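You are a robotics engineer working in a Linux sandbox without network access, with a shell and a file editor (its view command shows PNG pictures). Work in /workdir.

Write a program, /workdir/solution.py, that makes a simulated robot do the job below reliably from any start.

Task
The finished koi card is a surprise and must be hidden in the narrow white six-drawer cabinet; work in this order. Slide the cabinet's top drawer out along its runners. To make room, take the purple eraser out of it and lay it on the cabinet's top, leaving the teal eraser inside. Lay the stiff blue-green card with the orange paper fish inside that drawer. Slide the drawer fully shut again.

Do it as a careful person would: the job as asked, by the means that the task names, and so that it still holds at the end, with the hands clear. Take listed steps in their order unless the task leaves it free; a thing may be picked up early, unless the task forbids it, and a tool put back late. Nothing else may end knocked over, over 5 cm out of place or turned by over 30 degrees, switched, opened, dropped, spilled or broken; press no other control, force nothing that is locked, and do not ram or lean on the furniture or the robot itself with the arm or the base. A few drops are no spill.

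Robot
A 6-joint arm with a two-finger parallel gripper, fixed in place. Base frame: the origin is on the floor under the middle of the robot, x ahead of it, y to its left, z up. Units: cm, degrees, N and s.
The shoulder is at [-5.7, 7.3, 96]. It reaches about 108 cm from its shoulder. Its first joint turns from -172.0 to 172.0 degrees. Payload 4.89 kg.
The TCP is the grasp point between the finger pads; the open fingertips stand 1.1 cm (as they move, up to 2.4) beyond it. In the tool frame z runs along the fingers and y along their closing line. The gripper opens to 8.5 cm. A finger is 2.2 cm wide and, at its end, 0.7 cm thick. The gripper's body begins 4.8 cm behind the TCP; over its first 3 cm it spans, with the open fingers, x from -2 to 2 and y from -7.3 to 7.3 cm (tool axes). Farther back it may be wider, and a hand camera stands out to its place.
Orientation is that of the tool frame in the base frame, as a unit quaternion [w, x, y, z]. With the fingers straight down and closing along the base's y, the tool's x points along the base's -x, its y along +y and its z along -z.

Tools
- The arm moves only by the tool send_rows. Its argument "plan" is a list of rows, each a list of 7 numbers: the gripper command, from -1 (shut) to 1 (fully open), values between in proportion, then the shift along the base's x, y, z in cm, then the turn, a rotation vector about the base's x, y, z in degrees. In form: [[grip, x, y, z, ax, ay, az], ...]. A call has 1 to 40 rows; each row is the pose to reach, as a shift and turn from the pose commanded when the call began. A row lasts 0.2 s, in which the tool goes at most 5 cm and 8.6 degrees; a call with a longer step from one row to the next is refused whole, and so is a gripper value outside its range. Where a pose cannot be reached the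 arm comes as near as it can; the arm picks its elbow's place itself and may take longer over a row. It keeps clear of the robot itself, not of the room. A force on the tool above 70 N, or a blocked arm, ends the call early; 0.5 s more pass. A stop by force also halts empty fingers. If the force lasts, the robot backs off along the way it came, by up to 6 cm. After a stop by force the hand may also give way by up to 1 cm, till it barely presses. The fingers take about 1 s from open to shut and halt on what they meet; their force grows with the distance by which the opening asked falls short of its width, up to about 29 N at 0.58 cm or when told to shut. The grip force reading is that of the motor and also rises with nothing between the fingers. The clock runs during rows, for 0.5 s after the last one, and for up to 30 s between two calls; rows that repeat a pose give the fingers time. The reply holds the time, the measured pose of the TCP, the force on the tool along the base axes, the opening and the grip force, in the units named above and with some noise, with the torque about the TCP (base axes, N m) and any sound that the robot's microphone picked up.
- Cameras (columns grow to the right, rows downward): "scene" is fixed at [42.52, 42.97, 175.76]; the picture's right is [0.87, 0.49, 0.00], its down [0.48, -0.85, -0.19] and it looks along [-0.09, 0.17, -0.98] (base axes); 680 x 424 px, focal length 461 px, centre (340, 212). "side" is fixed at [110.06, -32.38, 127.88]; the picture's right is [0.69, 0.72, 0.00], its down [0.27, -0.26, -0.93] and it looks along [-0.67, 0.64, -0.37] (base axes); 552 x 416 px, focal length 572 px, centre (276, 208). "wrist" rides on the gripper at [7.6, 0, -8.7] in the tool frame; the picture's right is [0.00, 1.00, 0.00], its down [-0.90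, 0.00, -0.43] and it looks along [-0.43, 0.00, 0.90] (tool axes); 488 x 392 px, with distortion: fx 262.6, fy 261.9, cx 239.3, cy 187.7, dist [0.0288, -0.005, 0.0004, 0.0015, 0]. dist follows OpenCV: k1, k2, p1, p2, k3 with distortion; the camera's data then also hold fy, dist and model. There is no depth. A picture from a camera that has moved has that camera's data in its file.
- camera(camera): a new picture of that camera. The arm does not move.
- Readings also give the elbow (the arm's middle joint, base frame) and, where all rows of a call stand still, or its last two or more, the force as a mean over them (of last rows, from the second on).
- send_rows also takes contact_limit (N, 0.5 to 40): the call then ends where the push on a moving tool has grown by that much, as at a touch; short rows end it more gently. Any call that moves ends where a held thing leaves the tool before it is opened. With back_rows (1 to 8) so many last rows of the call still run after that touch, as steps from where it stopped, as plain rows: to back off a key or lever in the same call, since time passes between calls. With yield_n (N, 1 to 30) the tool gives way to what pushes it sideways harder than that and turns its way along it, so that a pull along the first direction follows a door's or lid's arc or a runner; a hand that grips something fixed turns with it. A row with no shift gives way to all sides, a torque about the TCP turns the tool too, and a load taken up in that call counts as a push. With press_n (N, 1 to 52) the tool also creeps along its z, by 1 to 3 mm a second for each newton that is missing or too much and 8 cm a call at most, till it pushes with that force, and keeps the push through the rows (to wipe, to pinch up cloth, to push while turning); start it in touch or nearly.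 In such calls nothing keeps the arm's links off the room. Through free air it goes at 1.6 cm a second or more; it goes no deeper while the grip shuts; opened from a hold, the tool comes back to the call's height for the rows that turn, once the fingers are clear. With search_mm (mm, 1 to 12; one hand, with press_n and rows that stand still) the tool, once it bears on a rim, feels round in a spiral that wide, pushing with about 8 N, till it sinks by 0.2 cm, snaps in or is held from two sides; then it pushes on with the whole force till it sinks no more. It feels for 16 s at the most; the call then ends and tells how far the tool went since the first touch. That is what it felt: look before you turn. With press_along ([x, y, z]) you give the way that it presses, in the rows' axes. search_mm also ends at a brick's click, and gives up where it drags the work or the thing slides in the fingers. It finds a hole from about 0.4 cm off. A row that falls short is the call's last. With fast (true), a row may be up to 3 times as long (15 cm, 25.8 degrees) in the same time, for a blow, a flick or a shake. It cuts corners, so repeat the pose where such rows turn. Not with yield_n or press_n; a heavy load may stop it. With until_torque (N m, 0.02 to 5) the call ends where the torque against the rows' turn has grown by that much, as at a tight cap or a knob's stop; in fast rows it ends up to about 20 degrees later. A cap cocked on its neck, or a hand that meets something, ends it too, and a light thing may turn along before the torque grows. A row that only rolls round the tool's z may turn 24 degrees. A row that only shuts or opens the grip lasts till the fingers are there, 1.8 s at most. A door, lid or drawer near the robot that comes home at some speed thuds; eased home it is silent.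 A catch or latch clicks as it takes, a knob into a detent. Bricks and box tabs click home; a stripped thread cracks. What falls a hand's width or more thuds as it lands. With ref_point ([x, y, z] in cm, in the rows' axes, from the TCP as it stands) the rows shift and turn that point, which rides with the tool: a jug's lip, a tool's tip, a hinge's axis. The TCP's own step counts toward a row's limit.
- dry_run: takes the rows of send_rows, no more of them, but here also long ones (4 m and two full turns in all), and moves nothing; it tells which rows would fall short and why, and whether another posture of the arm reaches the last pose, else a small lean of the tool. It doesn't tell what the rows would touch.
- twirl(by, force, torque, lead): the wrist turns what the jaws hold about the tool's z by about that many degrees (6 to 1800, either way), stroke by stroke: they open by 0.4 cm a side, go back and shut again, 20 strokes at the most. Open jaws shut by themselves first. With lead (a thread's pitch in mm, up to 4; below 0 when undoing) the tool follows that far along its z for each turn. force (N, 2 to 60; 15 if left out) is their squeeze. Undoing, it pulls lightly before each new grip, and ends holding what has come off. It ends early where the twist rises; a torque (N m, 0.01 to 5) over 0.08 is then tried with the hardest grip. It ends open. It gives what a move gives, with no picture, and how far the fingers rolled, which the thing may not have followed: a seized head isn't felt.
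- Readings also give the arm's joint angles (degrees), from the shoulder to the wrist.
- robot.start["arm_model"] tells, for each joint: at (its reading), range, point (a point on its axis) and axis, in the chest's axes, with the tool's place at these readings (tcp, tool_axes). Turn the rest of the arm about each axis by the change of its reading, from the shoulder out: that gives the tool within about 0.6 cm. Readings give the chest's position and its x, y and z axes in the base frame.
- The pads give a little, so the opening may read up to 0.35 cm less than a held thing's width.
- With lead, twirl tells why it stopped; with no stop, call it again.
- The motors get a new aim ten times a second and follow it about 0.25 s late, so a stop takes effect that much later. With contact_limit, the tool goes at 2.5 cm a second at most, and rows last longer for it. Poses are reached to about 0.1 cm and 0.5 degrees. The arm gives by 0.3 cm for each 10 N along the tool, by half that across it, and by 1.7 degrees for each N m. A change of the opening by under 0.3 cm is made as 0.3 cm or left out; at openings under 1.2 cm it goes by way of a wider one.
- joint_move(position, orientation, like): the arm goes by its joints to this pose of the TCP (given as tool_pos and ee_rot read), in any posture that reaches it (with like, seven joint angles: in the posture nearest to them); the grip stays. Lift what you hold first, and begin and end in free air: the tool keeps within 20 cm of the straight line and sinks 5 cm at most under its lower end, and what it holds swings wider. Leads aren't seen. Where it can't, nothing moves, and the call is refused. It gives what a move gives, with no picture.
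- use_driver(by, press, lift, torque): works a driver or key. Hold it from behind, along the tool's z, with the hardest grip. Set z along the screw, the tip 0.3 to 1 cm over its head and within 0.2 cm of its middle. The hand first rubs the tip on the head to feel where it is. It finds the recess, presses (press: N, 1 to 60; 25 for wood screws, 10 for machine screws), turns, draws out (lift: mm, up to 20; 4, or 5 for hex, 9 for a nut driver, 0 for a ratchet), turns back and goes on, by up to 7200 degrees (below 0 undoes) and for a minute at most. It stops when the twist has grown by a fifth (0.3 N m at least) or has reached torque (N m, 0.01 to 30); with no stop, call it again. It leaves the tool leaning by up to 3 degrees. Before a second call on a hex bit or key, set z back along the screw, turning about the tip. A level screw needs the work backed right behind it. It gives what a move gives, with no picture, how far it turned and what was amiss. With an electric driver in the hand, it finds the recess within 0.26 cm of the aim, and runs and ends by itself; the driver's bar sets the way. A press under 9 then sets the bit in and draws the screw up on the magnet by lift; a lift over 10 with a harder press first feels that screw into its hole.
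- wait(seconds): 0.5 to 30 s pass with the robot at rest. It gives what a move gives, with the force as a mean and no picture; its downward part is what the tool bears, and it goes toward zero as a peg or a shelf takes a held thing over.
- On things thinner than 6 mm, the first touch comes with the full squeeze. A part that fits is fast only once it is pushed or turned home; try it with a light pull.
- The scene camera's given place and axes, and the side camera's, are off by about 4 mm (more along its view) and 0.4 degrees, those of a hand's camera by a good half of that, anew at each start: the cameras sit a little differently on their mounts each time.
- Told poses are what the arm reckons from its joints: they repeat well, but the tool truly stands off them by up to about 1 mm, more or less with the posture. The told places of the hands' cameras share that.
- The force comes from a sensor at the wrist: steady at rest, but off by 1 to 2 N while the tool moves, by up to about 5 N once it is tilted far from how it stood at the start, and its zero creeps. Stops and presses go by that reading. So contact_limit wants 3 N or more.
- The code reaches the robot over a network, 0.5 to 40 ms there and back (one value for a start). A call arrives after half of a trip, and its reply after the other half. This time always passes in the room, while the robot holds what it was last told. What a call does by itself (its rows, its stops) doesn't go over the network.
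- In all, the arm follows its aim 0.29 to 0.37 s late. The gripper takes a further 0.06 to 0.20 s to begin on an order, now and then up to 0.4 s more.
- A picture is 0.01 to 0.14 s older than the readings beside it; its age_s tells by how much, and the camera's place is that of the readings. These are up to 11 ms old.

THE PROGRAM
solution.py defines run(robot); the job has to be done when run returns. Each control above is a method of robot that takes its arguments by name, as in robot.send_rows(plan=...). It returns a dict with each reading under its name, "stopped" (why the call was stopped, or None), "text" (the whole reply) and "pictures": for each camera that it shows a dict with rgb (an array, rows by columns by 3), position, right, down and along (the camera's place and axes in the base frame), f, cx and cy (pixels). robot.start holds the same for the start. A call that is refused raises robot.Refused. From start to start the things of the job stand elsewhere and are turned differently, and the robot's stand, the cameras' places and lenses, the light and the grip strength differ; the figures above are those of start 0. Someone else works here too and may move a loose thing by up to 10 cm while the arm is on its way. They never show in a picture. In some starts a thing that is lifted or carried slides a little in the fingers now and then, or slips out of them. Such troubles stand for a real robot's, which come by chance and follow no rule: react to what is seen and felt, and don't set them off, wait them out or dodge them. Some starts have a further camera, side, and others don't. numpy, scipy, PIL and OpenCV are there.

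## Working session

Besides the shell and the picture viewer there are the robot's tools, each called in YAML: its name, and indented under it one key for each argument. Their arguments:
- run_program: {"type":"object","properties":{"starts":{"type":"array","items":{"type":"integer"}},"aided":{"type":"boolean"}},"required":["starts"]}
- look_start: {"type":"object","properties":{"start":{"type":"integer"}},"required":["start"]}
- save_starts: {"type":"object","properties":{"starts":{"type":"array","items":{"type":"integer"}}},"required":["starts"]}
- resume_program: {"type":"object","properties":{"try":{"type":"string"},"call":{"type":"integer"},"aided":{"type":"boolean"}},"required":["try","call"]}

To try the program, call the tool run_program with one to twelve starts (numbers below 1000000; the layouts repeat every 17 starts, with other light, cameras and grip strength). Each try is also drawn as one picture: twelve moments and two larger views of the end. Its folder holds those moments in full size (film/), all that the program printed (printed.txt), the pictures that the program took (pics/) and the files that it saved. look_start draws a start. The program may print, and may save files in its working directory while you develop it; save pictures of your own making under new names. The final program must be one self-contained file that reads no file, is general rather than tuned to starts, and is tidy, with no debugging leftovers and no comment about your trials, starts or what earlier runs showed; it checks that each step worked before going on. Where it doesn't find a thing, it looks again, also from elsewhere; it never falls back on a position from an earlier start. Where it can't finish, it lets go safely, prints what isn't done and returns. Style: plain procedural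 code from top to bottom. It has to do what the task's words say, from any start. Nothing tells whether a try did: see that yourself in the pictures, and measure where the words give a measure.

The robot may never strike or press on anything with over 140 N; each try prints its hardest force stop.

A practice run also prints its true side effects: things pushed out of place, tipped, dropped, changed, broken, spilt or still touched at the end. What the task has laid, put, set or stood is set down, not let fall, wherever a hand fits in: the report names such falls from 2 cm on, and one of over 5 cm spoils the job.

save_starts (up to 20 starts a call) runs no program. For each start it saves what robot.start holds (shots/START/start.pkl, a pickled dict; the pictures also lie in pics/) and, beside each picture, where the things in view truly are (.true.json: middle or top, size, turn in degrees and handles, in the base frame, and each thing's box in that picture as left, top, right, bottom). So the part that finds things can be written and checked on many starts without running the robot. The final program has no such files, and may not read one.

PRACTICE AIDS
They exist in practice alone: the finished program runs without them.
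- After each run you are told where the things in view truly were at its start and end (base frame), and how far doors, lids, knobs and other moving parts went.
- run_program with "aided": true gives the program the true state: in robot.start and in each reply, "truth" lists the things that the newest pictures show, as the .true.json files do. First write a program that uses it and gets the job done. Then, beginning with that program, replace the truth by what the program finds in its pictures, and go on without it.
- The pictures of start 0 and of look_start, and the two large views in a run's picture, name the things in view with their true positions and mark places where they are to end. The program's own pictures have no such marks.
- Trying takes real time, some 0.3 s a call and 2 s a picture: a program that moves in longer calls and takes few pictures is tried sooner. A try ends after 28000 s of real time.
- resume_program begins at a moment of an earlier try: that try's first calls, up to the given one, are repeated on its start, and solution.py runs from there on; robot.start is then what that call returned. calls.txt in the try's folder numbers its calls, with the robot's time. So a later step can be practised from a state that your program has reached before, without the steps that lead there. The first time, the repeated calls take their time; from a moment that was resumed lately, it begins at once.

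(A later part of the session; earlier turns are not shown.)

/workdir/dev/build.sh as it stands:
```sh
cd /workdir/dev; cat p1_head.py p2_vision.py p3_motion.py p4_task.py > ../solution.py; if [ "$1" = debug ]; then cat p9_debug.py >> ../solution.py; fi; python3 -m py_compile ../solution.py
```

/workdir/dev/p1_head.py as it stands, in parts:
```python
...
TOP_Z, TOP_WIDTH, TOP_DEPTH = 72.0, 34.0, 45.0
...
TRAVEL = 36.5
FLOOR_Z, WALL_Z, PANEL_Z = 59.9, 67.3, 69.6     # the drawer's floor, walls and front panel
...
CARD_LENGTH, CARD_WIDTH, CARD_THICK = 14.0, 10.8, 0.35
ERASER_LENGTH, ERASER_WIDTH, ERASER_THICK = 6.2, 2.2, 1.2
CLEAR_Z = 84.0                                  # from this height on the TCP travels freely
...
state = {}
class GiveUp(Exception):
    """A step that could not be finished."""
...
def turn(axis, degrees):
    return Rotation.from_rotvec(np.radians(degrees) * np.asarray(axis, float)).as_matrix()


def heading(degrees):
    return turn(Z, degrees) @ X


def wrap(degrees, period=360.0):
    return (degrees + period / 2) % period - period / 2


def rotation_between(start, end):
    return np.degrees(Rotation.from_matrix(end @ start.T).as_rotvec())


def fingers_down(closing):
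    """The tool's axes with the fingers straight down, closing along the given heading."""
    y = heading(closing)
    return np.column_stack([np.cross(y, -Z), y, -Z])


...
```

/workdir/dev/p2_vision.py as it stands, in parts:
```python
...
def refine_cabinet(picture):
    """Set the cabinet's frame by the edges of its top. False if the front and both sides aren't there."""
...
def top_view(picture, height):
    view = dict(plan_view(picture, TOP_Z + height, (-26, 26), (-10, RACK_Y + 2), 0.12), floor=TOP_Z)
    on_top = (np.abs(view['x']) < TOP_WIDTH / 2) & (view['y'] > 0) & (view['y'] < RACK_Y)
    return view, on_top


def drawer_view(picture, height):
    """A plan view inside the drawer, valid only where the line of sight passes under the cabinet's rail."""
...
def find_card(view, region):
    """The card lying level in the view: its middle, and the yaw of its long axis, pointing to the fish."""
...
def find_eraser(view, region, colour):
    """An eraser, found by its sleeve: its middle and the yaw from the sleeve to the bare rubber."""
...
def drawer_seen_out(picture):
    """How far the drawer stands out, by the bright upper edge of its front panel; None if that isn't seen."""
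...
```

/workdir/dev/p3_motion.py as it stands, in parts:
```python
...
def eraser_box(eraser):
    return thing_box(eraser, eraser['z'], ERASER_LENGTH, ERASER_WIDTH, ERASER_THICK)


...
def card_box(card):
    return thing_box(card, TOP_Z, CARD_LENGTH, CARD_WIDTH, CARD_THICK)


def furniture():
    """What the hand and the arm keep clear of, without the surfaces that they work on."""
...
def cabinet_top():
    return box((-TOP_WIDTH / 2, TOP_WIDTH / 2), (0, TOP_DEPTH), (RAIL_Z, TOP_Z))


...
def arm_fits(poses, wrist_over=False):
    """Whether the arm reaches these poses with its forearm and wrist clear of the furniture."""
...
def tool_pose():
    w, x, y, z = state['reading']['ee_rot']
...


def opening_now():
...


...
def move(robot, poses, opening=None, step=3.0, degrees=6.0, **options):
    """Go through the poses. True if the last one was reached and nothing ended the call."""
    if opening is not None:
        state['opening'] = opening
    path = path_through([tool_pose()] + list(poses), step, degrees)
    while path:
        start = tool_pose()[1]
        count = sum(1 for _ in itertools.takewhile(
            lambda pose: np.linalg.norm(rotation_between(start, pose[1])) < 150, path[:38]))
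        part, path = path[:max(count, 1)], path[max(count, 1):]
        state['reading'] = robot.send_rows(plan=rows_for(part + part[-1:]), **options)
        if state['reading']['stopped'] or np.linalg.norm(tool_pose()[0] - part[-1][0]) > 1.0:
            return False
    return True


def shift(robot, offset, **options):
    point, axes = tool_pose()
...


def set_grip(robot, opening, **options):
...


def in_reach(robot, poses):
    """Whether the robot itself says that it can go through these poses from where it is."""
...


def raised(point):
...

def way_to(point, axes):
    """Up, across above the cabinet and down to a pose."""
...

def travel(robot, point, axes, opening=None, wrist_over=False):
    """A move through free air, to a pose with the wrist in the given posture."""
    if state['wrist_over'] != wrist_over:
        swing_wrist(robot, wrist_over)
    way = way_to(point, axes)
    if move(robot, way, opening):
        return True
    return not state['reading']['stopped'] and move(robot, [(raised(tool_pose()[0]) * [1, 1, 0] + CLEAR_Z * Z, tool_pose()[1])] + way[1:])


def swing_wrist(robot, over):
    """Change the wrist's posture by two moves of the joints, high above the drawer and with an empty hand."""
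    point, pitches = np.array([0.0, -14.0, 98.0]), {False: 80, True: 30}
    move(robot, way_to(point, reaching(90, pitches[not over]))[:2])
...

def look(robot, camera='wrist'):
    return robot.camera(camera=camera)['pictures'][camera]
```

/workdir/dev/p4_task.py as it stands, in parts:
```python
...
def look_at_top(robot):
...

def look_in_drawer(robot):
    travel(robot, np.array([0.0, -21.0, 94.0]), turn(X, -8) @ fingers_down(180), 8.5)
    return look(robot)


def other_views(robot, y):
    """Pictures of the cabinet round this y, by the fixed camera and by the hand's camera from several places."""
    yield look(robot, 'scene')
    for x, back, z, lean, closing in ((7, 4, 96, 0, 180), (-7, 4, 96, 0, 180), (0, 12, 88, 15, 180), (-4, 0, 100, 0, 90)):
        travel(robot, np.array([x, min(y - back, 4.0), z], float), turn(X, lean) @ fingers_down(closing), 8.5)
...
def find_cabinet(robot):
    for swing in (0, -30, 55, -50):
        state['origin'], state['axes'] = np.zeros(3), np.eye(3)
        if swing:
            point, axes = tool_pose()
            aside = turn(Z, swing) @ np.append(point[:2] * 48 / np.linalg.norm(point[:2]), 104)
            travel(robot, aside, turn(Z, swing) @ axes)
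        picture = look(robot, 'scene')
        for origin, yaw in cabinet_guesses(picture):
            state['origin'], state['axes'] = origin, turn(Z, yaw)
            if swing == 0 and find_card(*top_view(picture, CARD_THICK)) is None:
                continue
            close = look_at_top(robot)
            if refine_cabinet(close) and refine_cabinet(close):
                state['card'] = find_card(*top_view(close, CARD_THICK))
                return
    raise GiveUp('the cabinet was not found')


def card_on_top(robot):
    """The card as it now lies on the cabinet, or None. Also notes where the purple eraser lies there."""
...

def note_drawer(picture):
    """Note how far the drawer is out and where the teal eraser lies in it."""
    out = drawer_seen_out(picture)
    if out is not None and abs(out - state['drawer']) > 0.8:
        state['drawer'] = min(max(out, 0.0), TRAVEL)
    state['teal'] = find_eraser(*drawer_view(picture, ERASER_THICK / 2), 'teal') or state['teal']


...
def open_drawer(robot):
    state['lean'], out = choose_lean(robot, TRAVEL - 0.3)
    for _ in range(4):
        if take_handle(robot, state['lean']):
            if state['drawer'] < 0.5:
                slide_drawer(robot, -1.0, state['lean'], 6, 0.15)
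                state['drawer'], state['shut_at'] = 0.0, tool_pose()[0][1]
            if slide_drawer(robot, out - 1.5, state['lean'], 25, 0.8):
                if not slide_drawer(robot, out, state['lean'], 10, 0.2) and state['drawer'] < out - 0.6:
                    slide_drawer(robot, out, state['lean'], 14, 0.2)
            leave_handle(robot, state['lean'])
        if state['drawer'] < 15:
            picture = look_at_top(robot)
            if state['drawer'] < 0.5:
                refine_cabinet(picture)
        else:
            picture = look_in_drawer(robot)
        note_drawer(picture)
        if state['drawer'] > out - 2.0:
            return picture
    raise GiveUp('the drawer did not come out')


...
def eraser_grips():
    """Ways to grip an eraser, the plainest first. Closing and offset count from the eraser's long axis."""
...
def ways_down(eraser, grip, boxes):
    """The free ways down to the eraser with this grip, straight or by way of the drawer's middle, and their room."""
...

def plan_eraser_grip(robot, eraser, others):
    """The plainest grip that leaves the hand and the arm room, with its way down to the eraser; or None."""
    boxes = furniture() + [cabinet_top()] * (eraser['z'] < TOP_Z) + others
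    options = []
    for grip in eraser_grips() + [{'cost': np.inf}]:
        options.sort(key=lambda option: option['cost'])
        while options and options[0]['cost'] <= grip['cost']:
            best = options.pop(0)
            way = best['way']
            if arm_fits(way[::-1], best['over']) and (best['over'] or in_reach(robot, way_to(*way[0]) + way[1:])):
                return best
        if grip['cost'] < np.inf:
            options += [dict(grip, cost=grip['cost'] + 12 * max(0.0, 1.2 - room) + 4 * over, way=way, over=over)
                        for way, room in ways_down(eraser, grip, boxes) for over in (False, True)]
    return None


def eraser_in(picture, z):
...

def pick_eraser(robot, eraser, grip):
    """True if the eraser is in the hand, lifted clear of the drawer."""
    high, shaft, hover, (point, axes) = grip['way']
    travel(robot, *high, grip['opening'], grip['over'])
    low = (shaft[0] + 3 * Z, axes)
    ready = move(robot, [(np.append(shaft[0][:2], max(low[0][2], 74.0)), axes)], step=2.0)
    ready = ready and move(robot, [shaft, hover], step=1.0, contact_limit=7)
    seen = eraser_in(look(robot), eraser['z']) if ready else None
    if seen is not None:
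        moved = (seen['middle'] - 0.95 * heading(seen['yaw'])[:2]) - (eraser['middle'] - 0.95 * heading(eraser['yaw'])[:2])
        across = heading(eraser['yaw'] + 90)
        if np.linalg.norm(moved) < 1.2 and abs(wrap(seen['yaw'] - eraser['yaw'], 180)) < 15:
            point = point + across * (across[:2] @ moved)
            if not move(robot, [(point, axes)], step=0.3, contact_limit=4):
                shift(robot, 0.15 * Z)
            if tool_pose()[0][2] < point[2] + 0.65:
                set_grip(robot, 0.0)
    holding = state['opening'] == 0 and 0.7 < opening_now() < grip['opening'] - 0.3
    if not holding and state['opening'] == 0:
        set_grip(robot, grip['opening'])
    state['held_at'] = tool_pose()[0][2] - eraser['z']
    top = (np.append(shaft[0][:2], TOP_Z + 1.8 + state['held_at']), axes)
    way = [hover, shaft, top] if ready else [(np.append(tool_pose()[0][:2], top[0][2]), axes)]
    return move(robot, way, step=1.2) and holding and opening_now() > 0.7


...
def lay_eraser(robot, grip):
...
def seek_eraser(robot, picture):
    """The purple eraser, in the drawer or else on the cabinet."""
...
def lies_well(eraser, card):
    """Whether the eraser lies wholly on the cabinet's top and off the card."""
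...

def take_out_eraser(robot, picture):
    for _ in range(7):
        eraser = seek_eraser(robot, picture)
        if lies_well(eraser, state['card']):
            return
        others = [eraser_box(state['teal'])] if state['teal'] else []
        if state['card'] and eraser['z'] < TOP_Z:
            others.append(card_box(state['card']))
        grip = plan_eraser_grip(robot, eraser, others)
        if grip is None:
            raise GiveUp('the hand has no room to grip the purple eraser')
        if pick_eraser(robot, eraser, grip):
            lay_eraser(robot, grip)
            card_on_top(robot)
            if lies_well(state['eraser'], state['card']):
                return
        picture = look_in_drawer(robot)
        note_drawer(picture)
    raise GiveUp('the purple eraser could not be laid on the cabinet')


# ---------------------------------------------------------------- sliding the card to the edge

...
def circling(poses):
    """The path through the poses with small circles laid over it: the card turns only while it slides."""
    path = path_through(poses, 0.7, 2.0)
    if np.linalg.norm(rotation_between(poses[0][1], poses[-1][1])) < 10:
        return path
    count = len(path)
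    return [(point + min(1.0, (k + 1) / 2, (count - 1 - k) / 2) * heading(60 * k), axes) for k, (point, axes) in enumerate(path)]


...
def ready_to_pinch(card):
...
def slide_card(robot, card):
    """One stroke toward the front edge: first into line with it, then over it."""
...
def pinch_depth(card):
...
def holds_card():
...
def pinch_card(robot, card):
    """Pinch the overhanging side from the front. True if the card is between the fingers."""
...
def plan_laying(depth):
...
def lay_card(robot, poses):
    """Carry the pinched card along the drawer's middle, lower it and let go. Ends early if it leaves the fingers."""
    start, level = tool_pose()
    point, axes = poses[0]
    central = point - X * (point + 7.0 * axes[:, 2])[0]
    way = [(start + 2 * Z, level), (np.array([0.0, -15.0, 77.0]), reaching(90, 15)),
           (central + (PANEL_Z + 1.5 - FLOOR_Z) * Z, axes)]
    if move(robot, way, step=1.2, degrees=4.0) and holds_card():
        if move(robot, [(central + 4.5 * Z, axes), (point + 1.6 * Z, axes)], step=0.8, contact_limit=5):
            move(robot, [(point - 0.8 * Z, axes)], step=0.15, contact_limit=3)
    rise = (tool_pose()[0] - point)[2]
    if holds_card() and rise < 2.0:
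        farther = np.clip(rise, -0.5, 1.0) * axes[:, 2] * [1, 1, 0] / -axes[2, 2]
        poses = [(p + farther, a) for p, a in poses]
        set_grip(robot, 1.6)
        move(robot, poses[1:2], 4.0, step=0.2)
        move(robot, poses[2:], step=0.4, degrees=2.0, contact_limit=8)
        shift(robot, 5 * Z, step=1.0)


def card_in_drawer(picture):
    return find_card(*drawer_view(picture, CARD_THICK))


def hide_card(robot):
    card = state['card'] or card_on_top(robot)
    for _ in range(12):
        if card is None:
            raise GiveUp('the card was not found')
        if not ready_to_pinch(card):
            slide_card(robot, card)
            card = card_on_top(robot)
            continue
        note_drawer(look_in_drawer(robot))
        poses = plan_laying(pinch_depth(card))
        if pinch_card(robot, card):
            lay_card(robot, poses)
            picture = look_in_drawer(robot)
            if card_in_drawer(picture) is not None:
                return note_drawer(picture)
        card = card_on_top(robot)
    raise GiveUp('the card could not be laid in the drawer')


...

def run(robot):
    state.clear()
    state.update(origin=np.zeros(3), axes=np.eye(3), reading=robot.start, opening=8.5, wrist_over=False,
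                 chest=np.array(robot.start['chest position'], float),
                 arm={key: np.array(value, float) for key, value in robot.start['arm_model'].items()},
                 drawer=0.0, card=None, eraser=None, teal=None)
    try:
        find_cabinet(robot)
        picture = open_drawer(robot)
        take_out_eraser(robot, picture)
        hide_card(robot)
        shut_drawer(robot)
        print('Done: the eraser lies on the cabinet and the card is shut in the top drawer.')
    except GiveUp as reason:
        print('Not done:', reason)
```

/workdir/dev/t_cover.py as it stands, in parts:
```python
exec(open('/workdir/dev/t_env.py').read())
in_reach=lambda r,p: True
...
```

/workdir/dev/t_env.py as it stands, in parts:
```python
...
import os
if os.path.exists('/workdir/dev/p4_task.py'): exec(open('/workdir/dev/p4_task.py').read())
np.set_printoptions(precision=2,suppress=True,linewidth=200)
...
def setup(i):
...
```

```bash
cd /workdir/dev && cat > ed.py <<'E'
def sub(f,a,b):
    f='/workdir/dev/'+f; s=open(f).read(); assert s.count(a)==1,(f,a,s.count(a)); open(f,'w').write(s.replace(a,b))
def func(f,name,new):
    """replace top-level function"""
    import re
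    f='/workdir/dev/'+f; s=open(f).read()
    m=re.search(r'^def '+name+r'\(.*?(?=^\S|\Z)(?<=\n)',s,re.S|re.M)
    i=s.index('def '+name+'(') if not m else m.start()
    rest=s[i:]; lines=rest.split('\n'); n=1
    while n<len(lines) and (lines[n]=='' or lines[n][0] in ' )'): n+=1
    while lines[n-1]=='': n-=1
    old='\n'.join(lines[:n])
    open(f,'w').write(s[:i]+new.strip('\n')+s[i+len(old):])
E
python3 - <<'E'
import sys; sys.path.insert(0,'/workdir/dev')
from ed import *
func('p4_task.py','plan_eraser_grip','''
def plan_eraser_grip(robot, eraser, others, failed):
    """The plainest grip that leaves the hand and the arm room and is unlike the failed ones, with its way down."""
    boxes = furniture() + [cabinet_top()] * (eraser['z'] < TOP_Z) + others
    options = []
    for grip in eraser_grips() + [{'cost': np.inf}]:
        options.sort(key=lambda option: option['cost'])
        while options and options[0]['cost'] <= grip['cost']:
            best = options.pop(0)
            way = best['way']
            if arm_fits(way[::-1], best['over']) and (best['over'] or in_reach(robot, way_to(*way[0]) + way[1:])):
                return best
        if grip['cost'] == np.inf:
            raise GiveUp('the hand has no room to grip the purple eraser')
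        for (way, room), over in itertools.product(ways_down(eraser, grip, boxes), (False, True)):
            repeats = sum(old['over'] == over and angle_between(old['way'][0][1], way[0][1]) < 30 for old in failed)
            cost = grip['cost'] + 12 * max(0.0, 1.2 - room) + 4 * over + 5 * repeats
            options.append(dict(grip, cost=cost, way=way, over=over))
''')
func('p4_task.py','pick_eraser','''
def close_in(robot, eraser, way):
    """Bring the open fingers over the eraser, looking on the way. Its small shift across them, or None if it's gone."""
    high, shaft, hover, _ = way
    if not move(robot, [(np.append(high[0][:2], max(shaft[0][2] + 3, 74.0)), high[1])], step=2.0):
        return None
    seen = eraser
    for pose in [shaft] * (np.linalg.norm(shaft[0] - hover[0]) > 0.5) + [hover]:
        if not move(robot, [pose], step=1.0, contact_limit=7):
            return None
        seen = eraser_in(look(robot), eraser['z']) or seen
        if np.linalg.norm(seen['sleeve'] - eraser['sleeve']) > 1.2 or abs(wrap(seen['yaw'] - eraser['yaw'], 180)) > 15:
            return None
    across = heading(eraser['yaw'] + 90)
    return across * (across[:2] @ (seen['sleeve'] - eraser['sleeve']))


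def pick_eraser(robot, eraser, grip):
    """True if the eraser is in the hand, lifted clear of the drawer."""
    high, shaft, hover, (point, axes) = grip['way']
    if not travel(robot, *high, grip['opening'], grip['over']):
        return False
    offset = close_in(robot, eraser, grip['way'])
    if offset is not None:
        if not move(robot, [(point + offset, axes)], step=0.3, contact_limit=4):
            shift(robot, 0.15 * Z)
        if tool_pose()[0][2] < point[2] + 0.65:
            set_grip(robot, 0.0)
    holding = state['opening'] == 0 and 0.7 < opening_now() < grip['opening'] - 0.3
    if not holding and state['opening'] == 0:
        set_grip(robot, grip['opening'])
    state['held_at'] = tool_pose()[0][2] - eraser['z']
    top = (np.append(shaft[0][:2], TOP_Z + 1.8 + min(state['held_at'], 6.0)), axes)
    way = [hover] * (offset is not None) + [shaft] * (tool_pose()[0][2] < shaft[0][2] + 1) + [top]
    return move(robot, way, step=1.2) and holding and opening_now() > 0.7
''')
func('p4_task.py','take_out_eraser','''
def take_out_eraser(robot, picture):
    failed = []
    for _ in range(8):
        eraser = seek_eraser(robot, picture)
        if lies_well(eraser, state['card']):
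            return
        others = [eraser_box(state['teal'])] if state['teal'] else []
        if state['card'] and eraser['z'] < TOP_Z:
            others.append(card_box(state['card']))
        failed = [old for old in failed if np.linalg.norm(old['sleeve'] - eraser['sleeve']) < 1.0]
        grip = plan_eraser_grip(robot, eraser, others, failed)
        if pick_eraser(robot, eraser, grip):
            lay_eraser(robot, grip)
            card_on_top(robot)
            if lies_well(state['eraser'], state['card']):
                return
        failed.append(dict(grip, sleeve=eraser['sleeve']))
        picture = look_in_drawer(robot)
        note_drawer(picture)
    raise GiveUp('the purple eraser could not be laid on the cabinet')
''')
sub('p1_head.py','''def fingers_down(''','''def angle_between(start, end):
    return np.linalg.norm(rotation_between(start, end))


def fingers_down(''')
E
grep -n "np.linalg.norm(rotation_between" p*.py
sed -i 's/np.linalg.norm(rotation_between(start, pose\[1\]))/angle_between(start, pose[1])/; s/np.linalg.norm(rotation_between(poses\[0\]\[1\], poses\[-1\]\[1\]))/angle_between(poses[0][1], poses[-1][1])/' p3_motion.py p4_task.py
sed -i 's/\[card_box({.middle.:np.array(\[x,cardy\]),.yaw.:0})\])/[card_box({"middle":np.array([x,cardy]),"yaw":0})],[])/' t_cover.py
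cat > t_six.py <<'E'
exec(open('/workdir/dev/t_env.py').read())
card,pu,te=setup(6)
boxes=furniture()+[cabinet_top(),eraser_box(te),card_box(card)]
out=[]
for g in eraser_grips():
    for way,room in ways_down(pu,g,boxes):
        for over in (False,True):
            c=g['cost']+12*max(0,1.2-room)+4*over
            if c<17 and arm_fits(way[::-1],over): out.append((round(c,1),over,abs(wrap(g['closing']-90,180)),g['closing'],g['pitch'],g['roll'],g['offset'],g['opening'],round(room,1)))
for o in sorted(out)[:12]: print(o)
print()
for o in [o for o in sorted(out) if o[2]<=45 or o[2]>=75][:14]: print(o)
E
python3 t_six.py
```

```text
p1_head.py:61:    return np.linalg.norm(rotation_between(start, end))
p3_motion.py:200:            lambda pose: np.linalg.norm(rotation_between(start, pose[1])) < 150, path[:38]))
p4_task.py:424:    if np.linalg.norm(rotation_between(poses[0][1], poses[-1][1])) < 10:
(7.2, False, 60.0, 150, 35, 0, 0, 8.3, np.float64(1.4))
(8.2, False, 60.0, 150, 35, 4, 0, 8.3, np.float64(1.5))
(np.float64(9.1), False, 60.0, 150, 35, -4, 0, 8.3, np.float64(1.1))
(np.float64(9.1), False, 60.0, 150, 35, -4, 0, 8.3, np.float64(1.1))
(np.float64(9.6), False, 45.0, 135, 35, 0, 0, 7.2, np.float64(1.1))
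(np.float64(9.6), False, 45.0, 135, 35, 0, 0, 7.2, np.float64(1.1))
(np.float64(9.8), False, 45.0, 135, 35, 4, 0, 8.3, np.float64(1.0))
(np.float64(9.8), False, 45.0, 135, 35, 4, 0, 8.3, np.float64(1.0))
(np.float64(11.1), False, 45.0, 135, 35, 4, 0, 7.2, np.float64(1.0))
(np.float64(11.1), False, 45.0, 135, 35, 4, 0, 7.2, np.float64(1.0))
(11.2, True, 60.0, 150, 35, 0, 0, 8.3, np.float64(1.4))
(11.8, True, 60.0, 150, 44, 0, 0, 8.3, np.float64(1.4))

(np.float64(9.6), False, 45.0, 135, 35, 0, 0, 7.2, np.float64(1.1))
(np.float64(9.6), False, 45.0, 135, 35, 0, 0, 7.2, np.float64(1.1))
(np.float64(9.8), False, 45.0, 135, 35, 4, 0, 8.3, np.float64(1.0))
(np.float64(9.8), False, 45.0, 135, 35, 4, 0, 8.3, np.float64(1.0))
(np.float64(11.1), False, 45.0, 135, 35, 4, 0, 7.2, np.float64(1.0))
(np.float64(11.1), False, 45.0, 135, 35, 4, 0, 7.2, np.float64(1.0))
(np.float64(12.4), False, 45.0, 135, 35, 0, 0, 8.3, np.float64(0.7))
(np.float64(12.4), False, 45.0, 135, 35, 0, 0, 8.3, np.float64(0.7))
(13.5, True, 45.0, 135, 44, 4, 0, 7.2, np.float64(1.3))
(13.5, True, 45.0, 315, -44, -4, 0, 7.2, np.float64(1.3))
(np.float64(13.6), True, 45.0, 135, 35, 0, 0, 7.2, np.float64(1.1))
(np.float64(13.6), True, 45.0, 135, 35, 0, 0, 7.2, np.float64(1.1))
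(np.float64(13.8), True, 45.0, 135, 35, 4, 0, 8.3, np.float64(1.0))
(np.float64(13.8), True, 45.0, 135, 35, 4, 0, 8.3, np.float64(1.0))
```

```bash
cd /workdir/dev && python3 - <<'E'
import sys; sys.path.insert(0,'/workdir/dev')
from ed import *
func('p3_motion.py','travel','''
def travel(robot, point, axes, opening=None, wrist_over=False):
    """A move through free air, to a pose with the wrist in the given posture. True if it got there."""
    if state['wrist_over'] != wrist_over:
        swing_wrist(robot, wrist_over)
    way = way_to(point, axes)
    if move(robot, way, opening):
        return True
    if state['reading']['stopped']:
        return False
    here, now = tool_pose()
    return move(robot, [(np.append(here[:2], CLEAR_Z), now)] + way[1:])
''')
sub('p3_motion.py','''def look(robot, camera='wrist'):''','''def let_go(robot, depth=0.0):
    """Lower whatever is held, by so much at most, till it touches; then open the fingers and draw the hand back."""
    if state['opening'] == 0:
        if depth > 0:
            shift(robot, -depth * Z, step=0.3, contact_limit=3.5)
        set_grip(robot, min(opening_now() + 2.5, 8.5))
        shift(robot, -3.5 * tool_pose()[1][:, 2], step=0.5, contact_limit=8)
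    point, axes = tool_pose()
    move(robot, [(raised(point), axes)], step=1.0, contact_limit=10)


def look(robot, camera='wrist'):''')
func('p4_task.py','look_in_drawer','''
def look_in_drawer(robot):
    """A picture of the open drawer. Notes how far it is out and where the teal eraser lies in it."""
    travel(robot, np.array([0.0, -21.0, 94.0]), turn(X, -8) @ fingers_down(180), 8.5)
    picture = look(robot)
    note_drawer(picture)
    state['teal'] = find_eraser(*drawer_view(picture, ERASER_THICK / 2), 'teal') or state['teal']
    return picture
''')
func('p4_task.py','note_drawer','''
def note_drawer(picture):
    out = drawer_seen_out(picture)
    if out is not None and abs(out - state['drawer']) > 0.8:
        state['drawer'] = min(max(out, 0.0), TRAVEL)
''')
func('p4_task.py','card_on_top','''
def card_on_top(picture):
    card = find_card(*top_view(picture, CARD_THICK))
    return card if card is not None and card['middle'][1] > 0 else None


def survey_top(robot):
    """Note where the card and the purple eraser now lie on the cabinet; None for what isn't seen there."""
    picture = look_at_top(robot)
    state['card'], state['eraser'] = card_on_top(picture), eraser_in(picture, TOP_Z)
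''')
sub('p4_task.py','''            if swing == 0 and find_card(*top_view(picture, CARD_THICK)) is None:''','''            if swing == 0 and card_on_top(picture) is None:''')
sub('p4_task.py','''state['card'] = find_card(*top_view(close, CARD_THICK))''','''state['card'] = card_on_top(close)''')
sub('p4_task.py','''        if state['drawer'] < 15:
            picture = look_at_top(robot)
            if state['drawer'] < 0.5:
                refine_cabinet(picture)
        else:
            picture = look_in_drawer(robot)
        note_drawer(picture)
        if state['drawer'] > out - 2.0:
            return picture
''','''        if state['drawer'] < 15:
            picture = look_at_top(robot)
            if state['drawer'] < 0.5:
                refine_cabinet(picture)
            note_drawer(picture)
        else:
            look_in_drawer(robot)
        if state['drawer'] > out - 2.0:
            return
''')
func('p4_task.py','seek_eraser','''
def seek_eraser(robot):
    """The purple eraser, in the drawer or else on the cabinet."""
    eraser = eraser_in(look_in_drawer(robot), FLOOR_Z)
    if eraser is not None:
        return eraser
    survey_top(robot)
    if state['eraser'] is not None:
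        return state['eraser']
    for picture in itertools.chain(other_views(robot, -14), other_views(robot, 12)):
        eraser = eraser_in(picture, FLOOR_Z) or eraser_in(picture, TOP_Z)
        if eraser is not None:
            return eraser
    raise GiveUp('the purple eraser was not found')
''')
func('p4_task.py','take_out_eraser','''
def take_out_eraser(robot):
    failed = []
    for _ in range(8):
        eraser = state['eraser'] = seek_eraser(robot)
        if lies_well(eraser, state['card']):
            return
        others = [eraser_box(state['teal'])] if state['teal'] else []
        if state['card'] and eraser['z'] < TOP_Z:
            others.append(card_box(state['card']))
        failed = [old for old in failed if np.linalg.norm(old['sleeve'] - eraser['sleeve']) < 1.0]
        grip = plan_eraser_grip(robot, eraser, others, failed)
        if pick_eraser(robot, eraser, grip):
            lay_eraser(robot, grip)
            survey_top(robot)
            if lies_well(state['eraser'], state['card']):
                return
        failed.append(dict(grip, sleeve=eraser['sleeve']))
    raise GiveUp('the purple eraser would not stay on the cabinet')
''')
func('p4_task.py','card_in_drawer','''
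def seek_card(robot):
    """Look for the card till it is seen on the cabinet or in the drawer. True if it lies in the drawer."""
    survey_top(robot)
    if state['card'] is not None:
        return False
    for picture in itertools.chain([look_in_drawer(robot)], other_views(robot, -14), other_views(robot, 12)):
        if find_card(*drawer_view(picture, CARD_THICK)) is not None:
            return True
        state['card'] = card_on_top(picture)
        if state['card'] is not None:
            return False
    raise GiveUp('the card was not found')
''')
func('p4_task.py','hide_card','''
def hide_card(robot):
    hidden = state['card'] is None and seek_card(robot)
    for _ in range(14):
        if not lies_well(state['eraser'], state['card']):
            take_out_eraser(robot)
        if hidden:
            return
        card = state['card']
        if card is not None and not ready_to_pinch(card):
            slide_card(robot, card)
        elif card is not None:
            look_in_drawer(robot)
            poses = plan_laying(pinch_depth(card))
            if pinch_card(robot, card):
                lay_card(robot, poses)
        hidden = seek_card(robot)
    raise GiveUp('the card would not go into the drawer')
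''')
sub('p4_task.py','''        shift(robot, 5 * Z, step=1.0)

''','''        shift(robot, 5 * Z, step=1.0)
    elif holds_card():
        let_go(robot, max(rise, 0.0) + 1.0)

''')
func('p4_task.py','run','''
def run(robot):
    state.clear()
    state.update(origin=np.zeros(3), axes=np.eye(3), reading=robot.start, opening=8.5, wrist_over=False,
                 chest=np.array(robot.start['chest position'], float),
                 arm={key: np.array(value, float) for key, value in robot.start['arm_model'].items()},
                 drawer=0.0, card=None, eraser=None, teal=None)
    to_do = ['open the top drawer', 'lay the purple eraser on the cabinet', 'lay the card in the drawer',
             'shut the drawer']
    try:
        find_cabinet(robot)
        for step in (open_drawer, take_out_eraser, hide_card, shut_drawer):
            step(robot)
            to_do.pop(0)
        print('Done: the purple eraser lies on the cabinet and the card is shut in the top drawer.')
    except (GiveUp, robot.Refused) as reason:
        print(f'Stopped: {reason}. Not done: {", ".join(to_do)}.')
        let_go(robot, tool_pose()[0][2] - FLOOR_Z)
''')
E
grep -n "card_on_top\|note_drawer" p4_task.py; bash build.sh debug
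```

```text
12:    note_drawer(picture)
35:            if swing == 0 and card_on_top(picture) is None:
39:                state['card'] = card_on_top(close)
44:def card_on_top(picture):
52:    state['card'], state['eraser'] = card_on_top(picture), eraser_in(picture, TOP_Z)
55:def note_drawer(picture):
137:            note_drawer(picture)
576:        state['card'] = card_on_top(picture)
```

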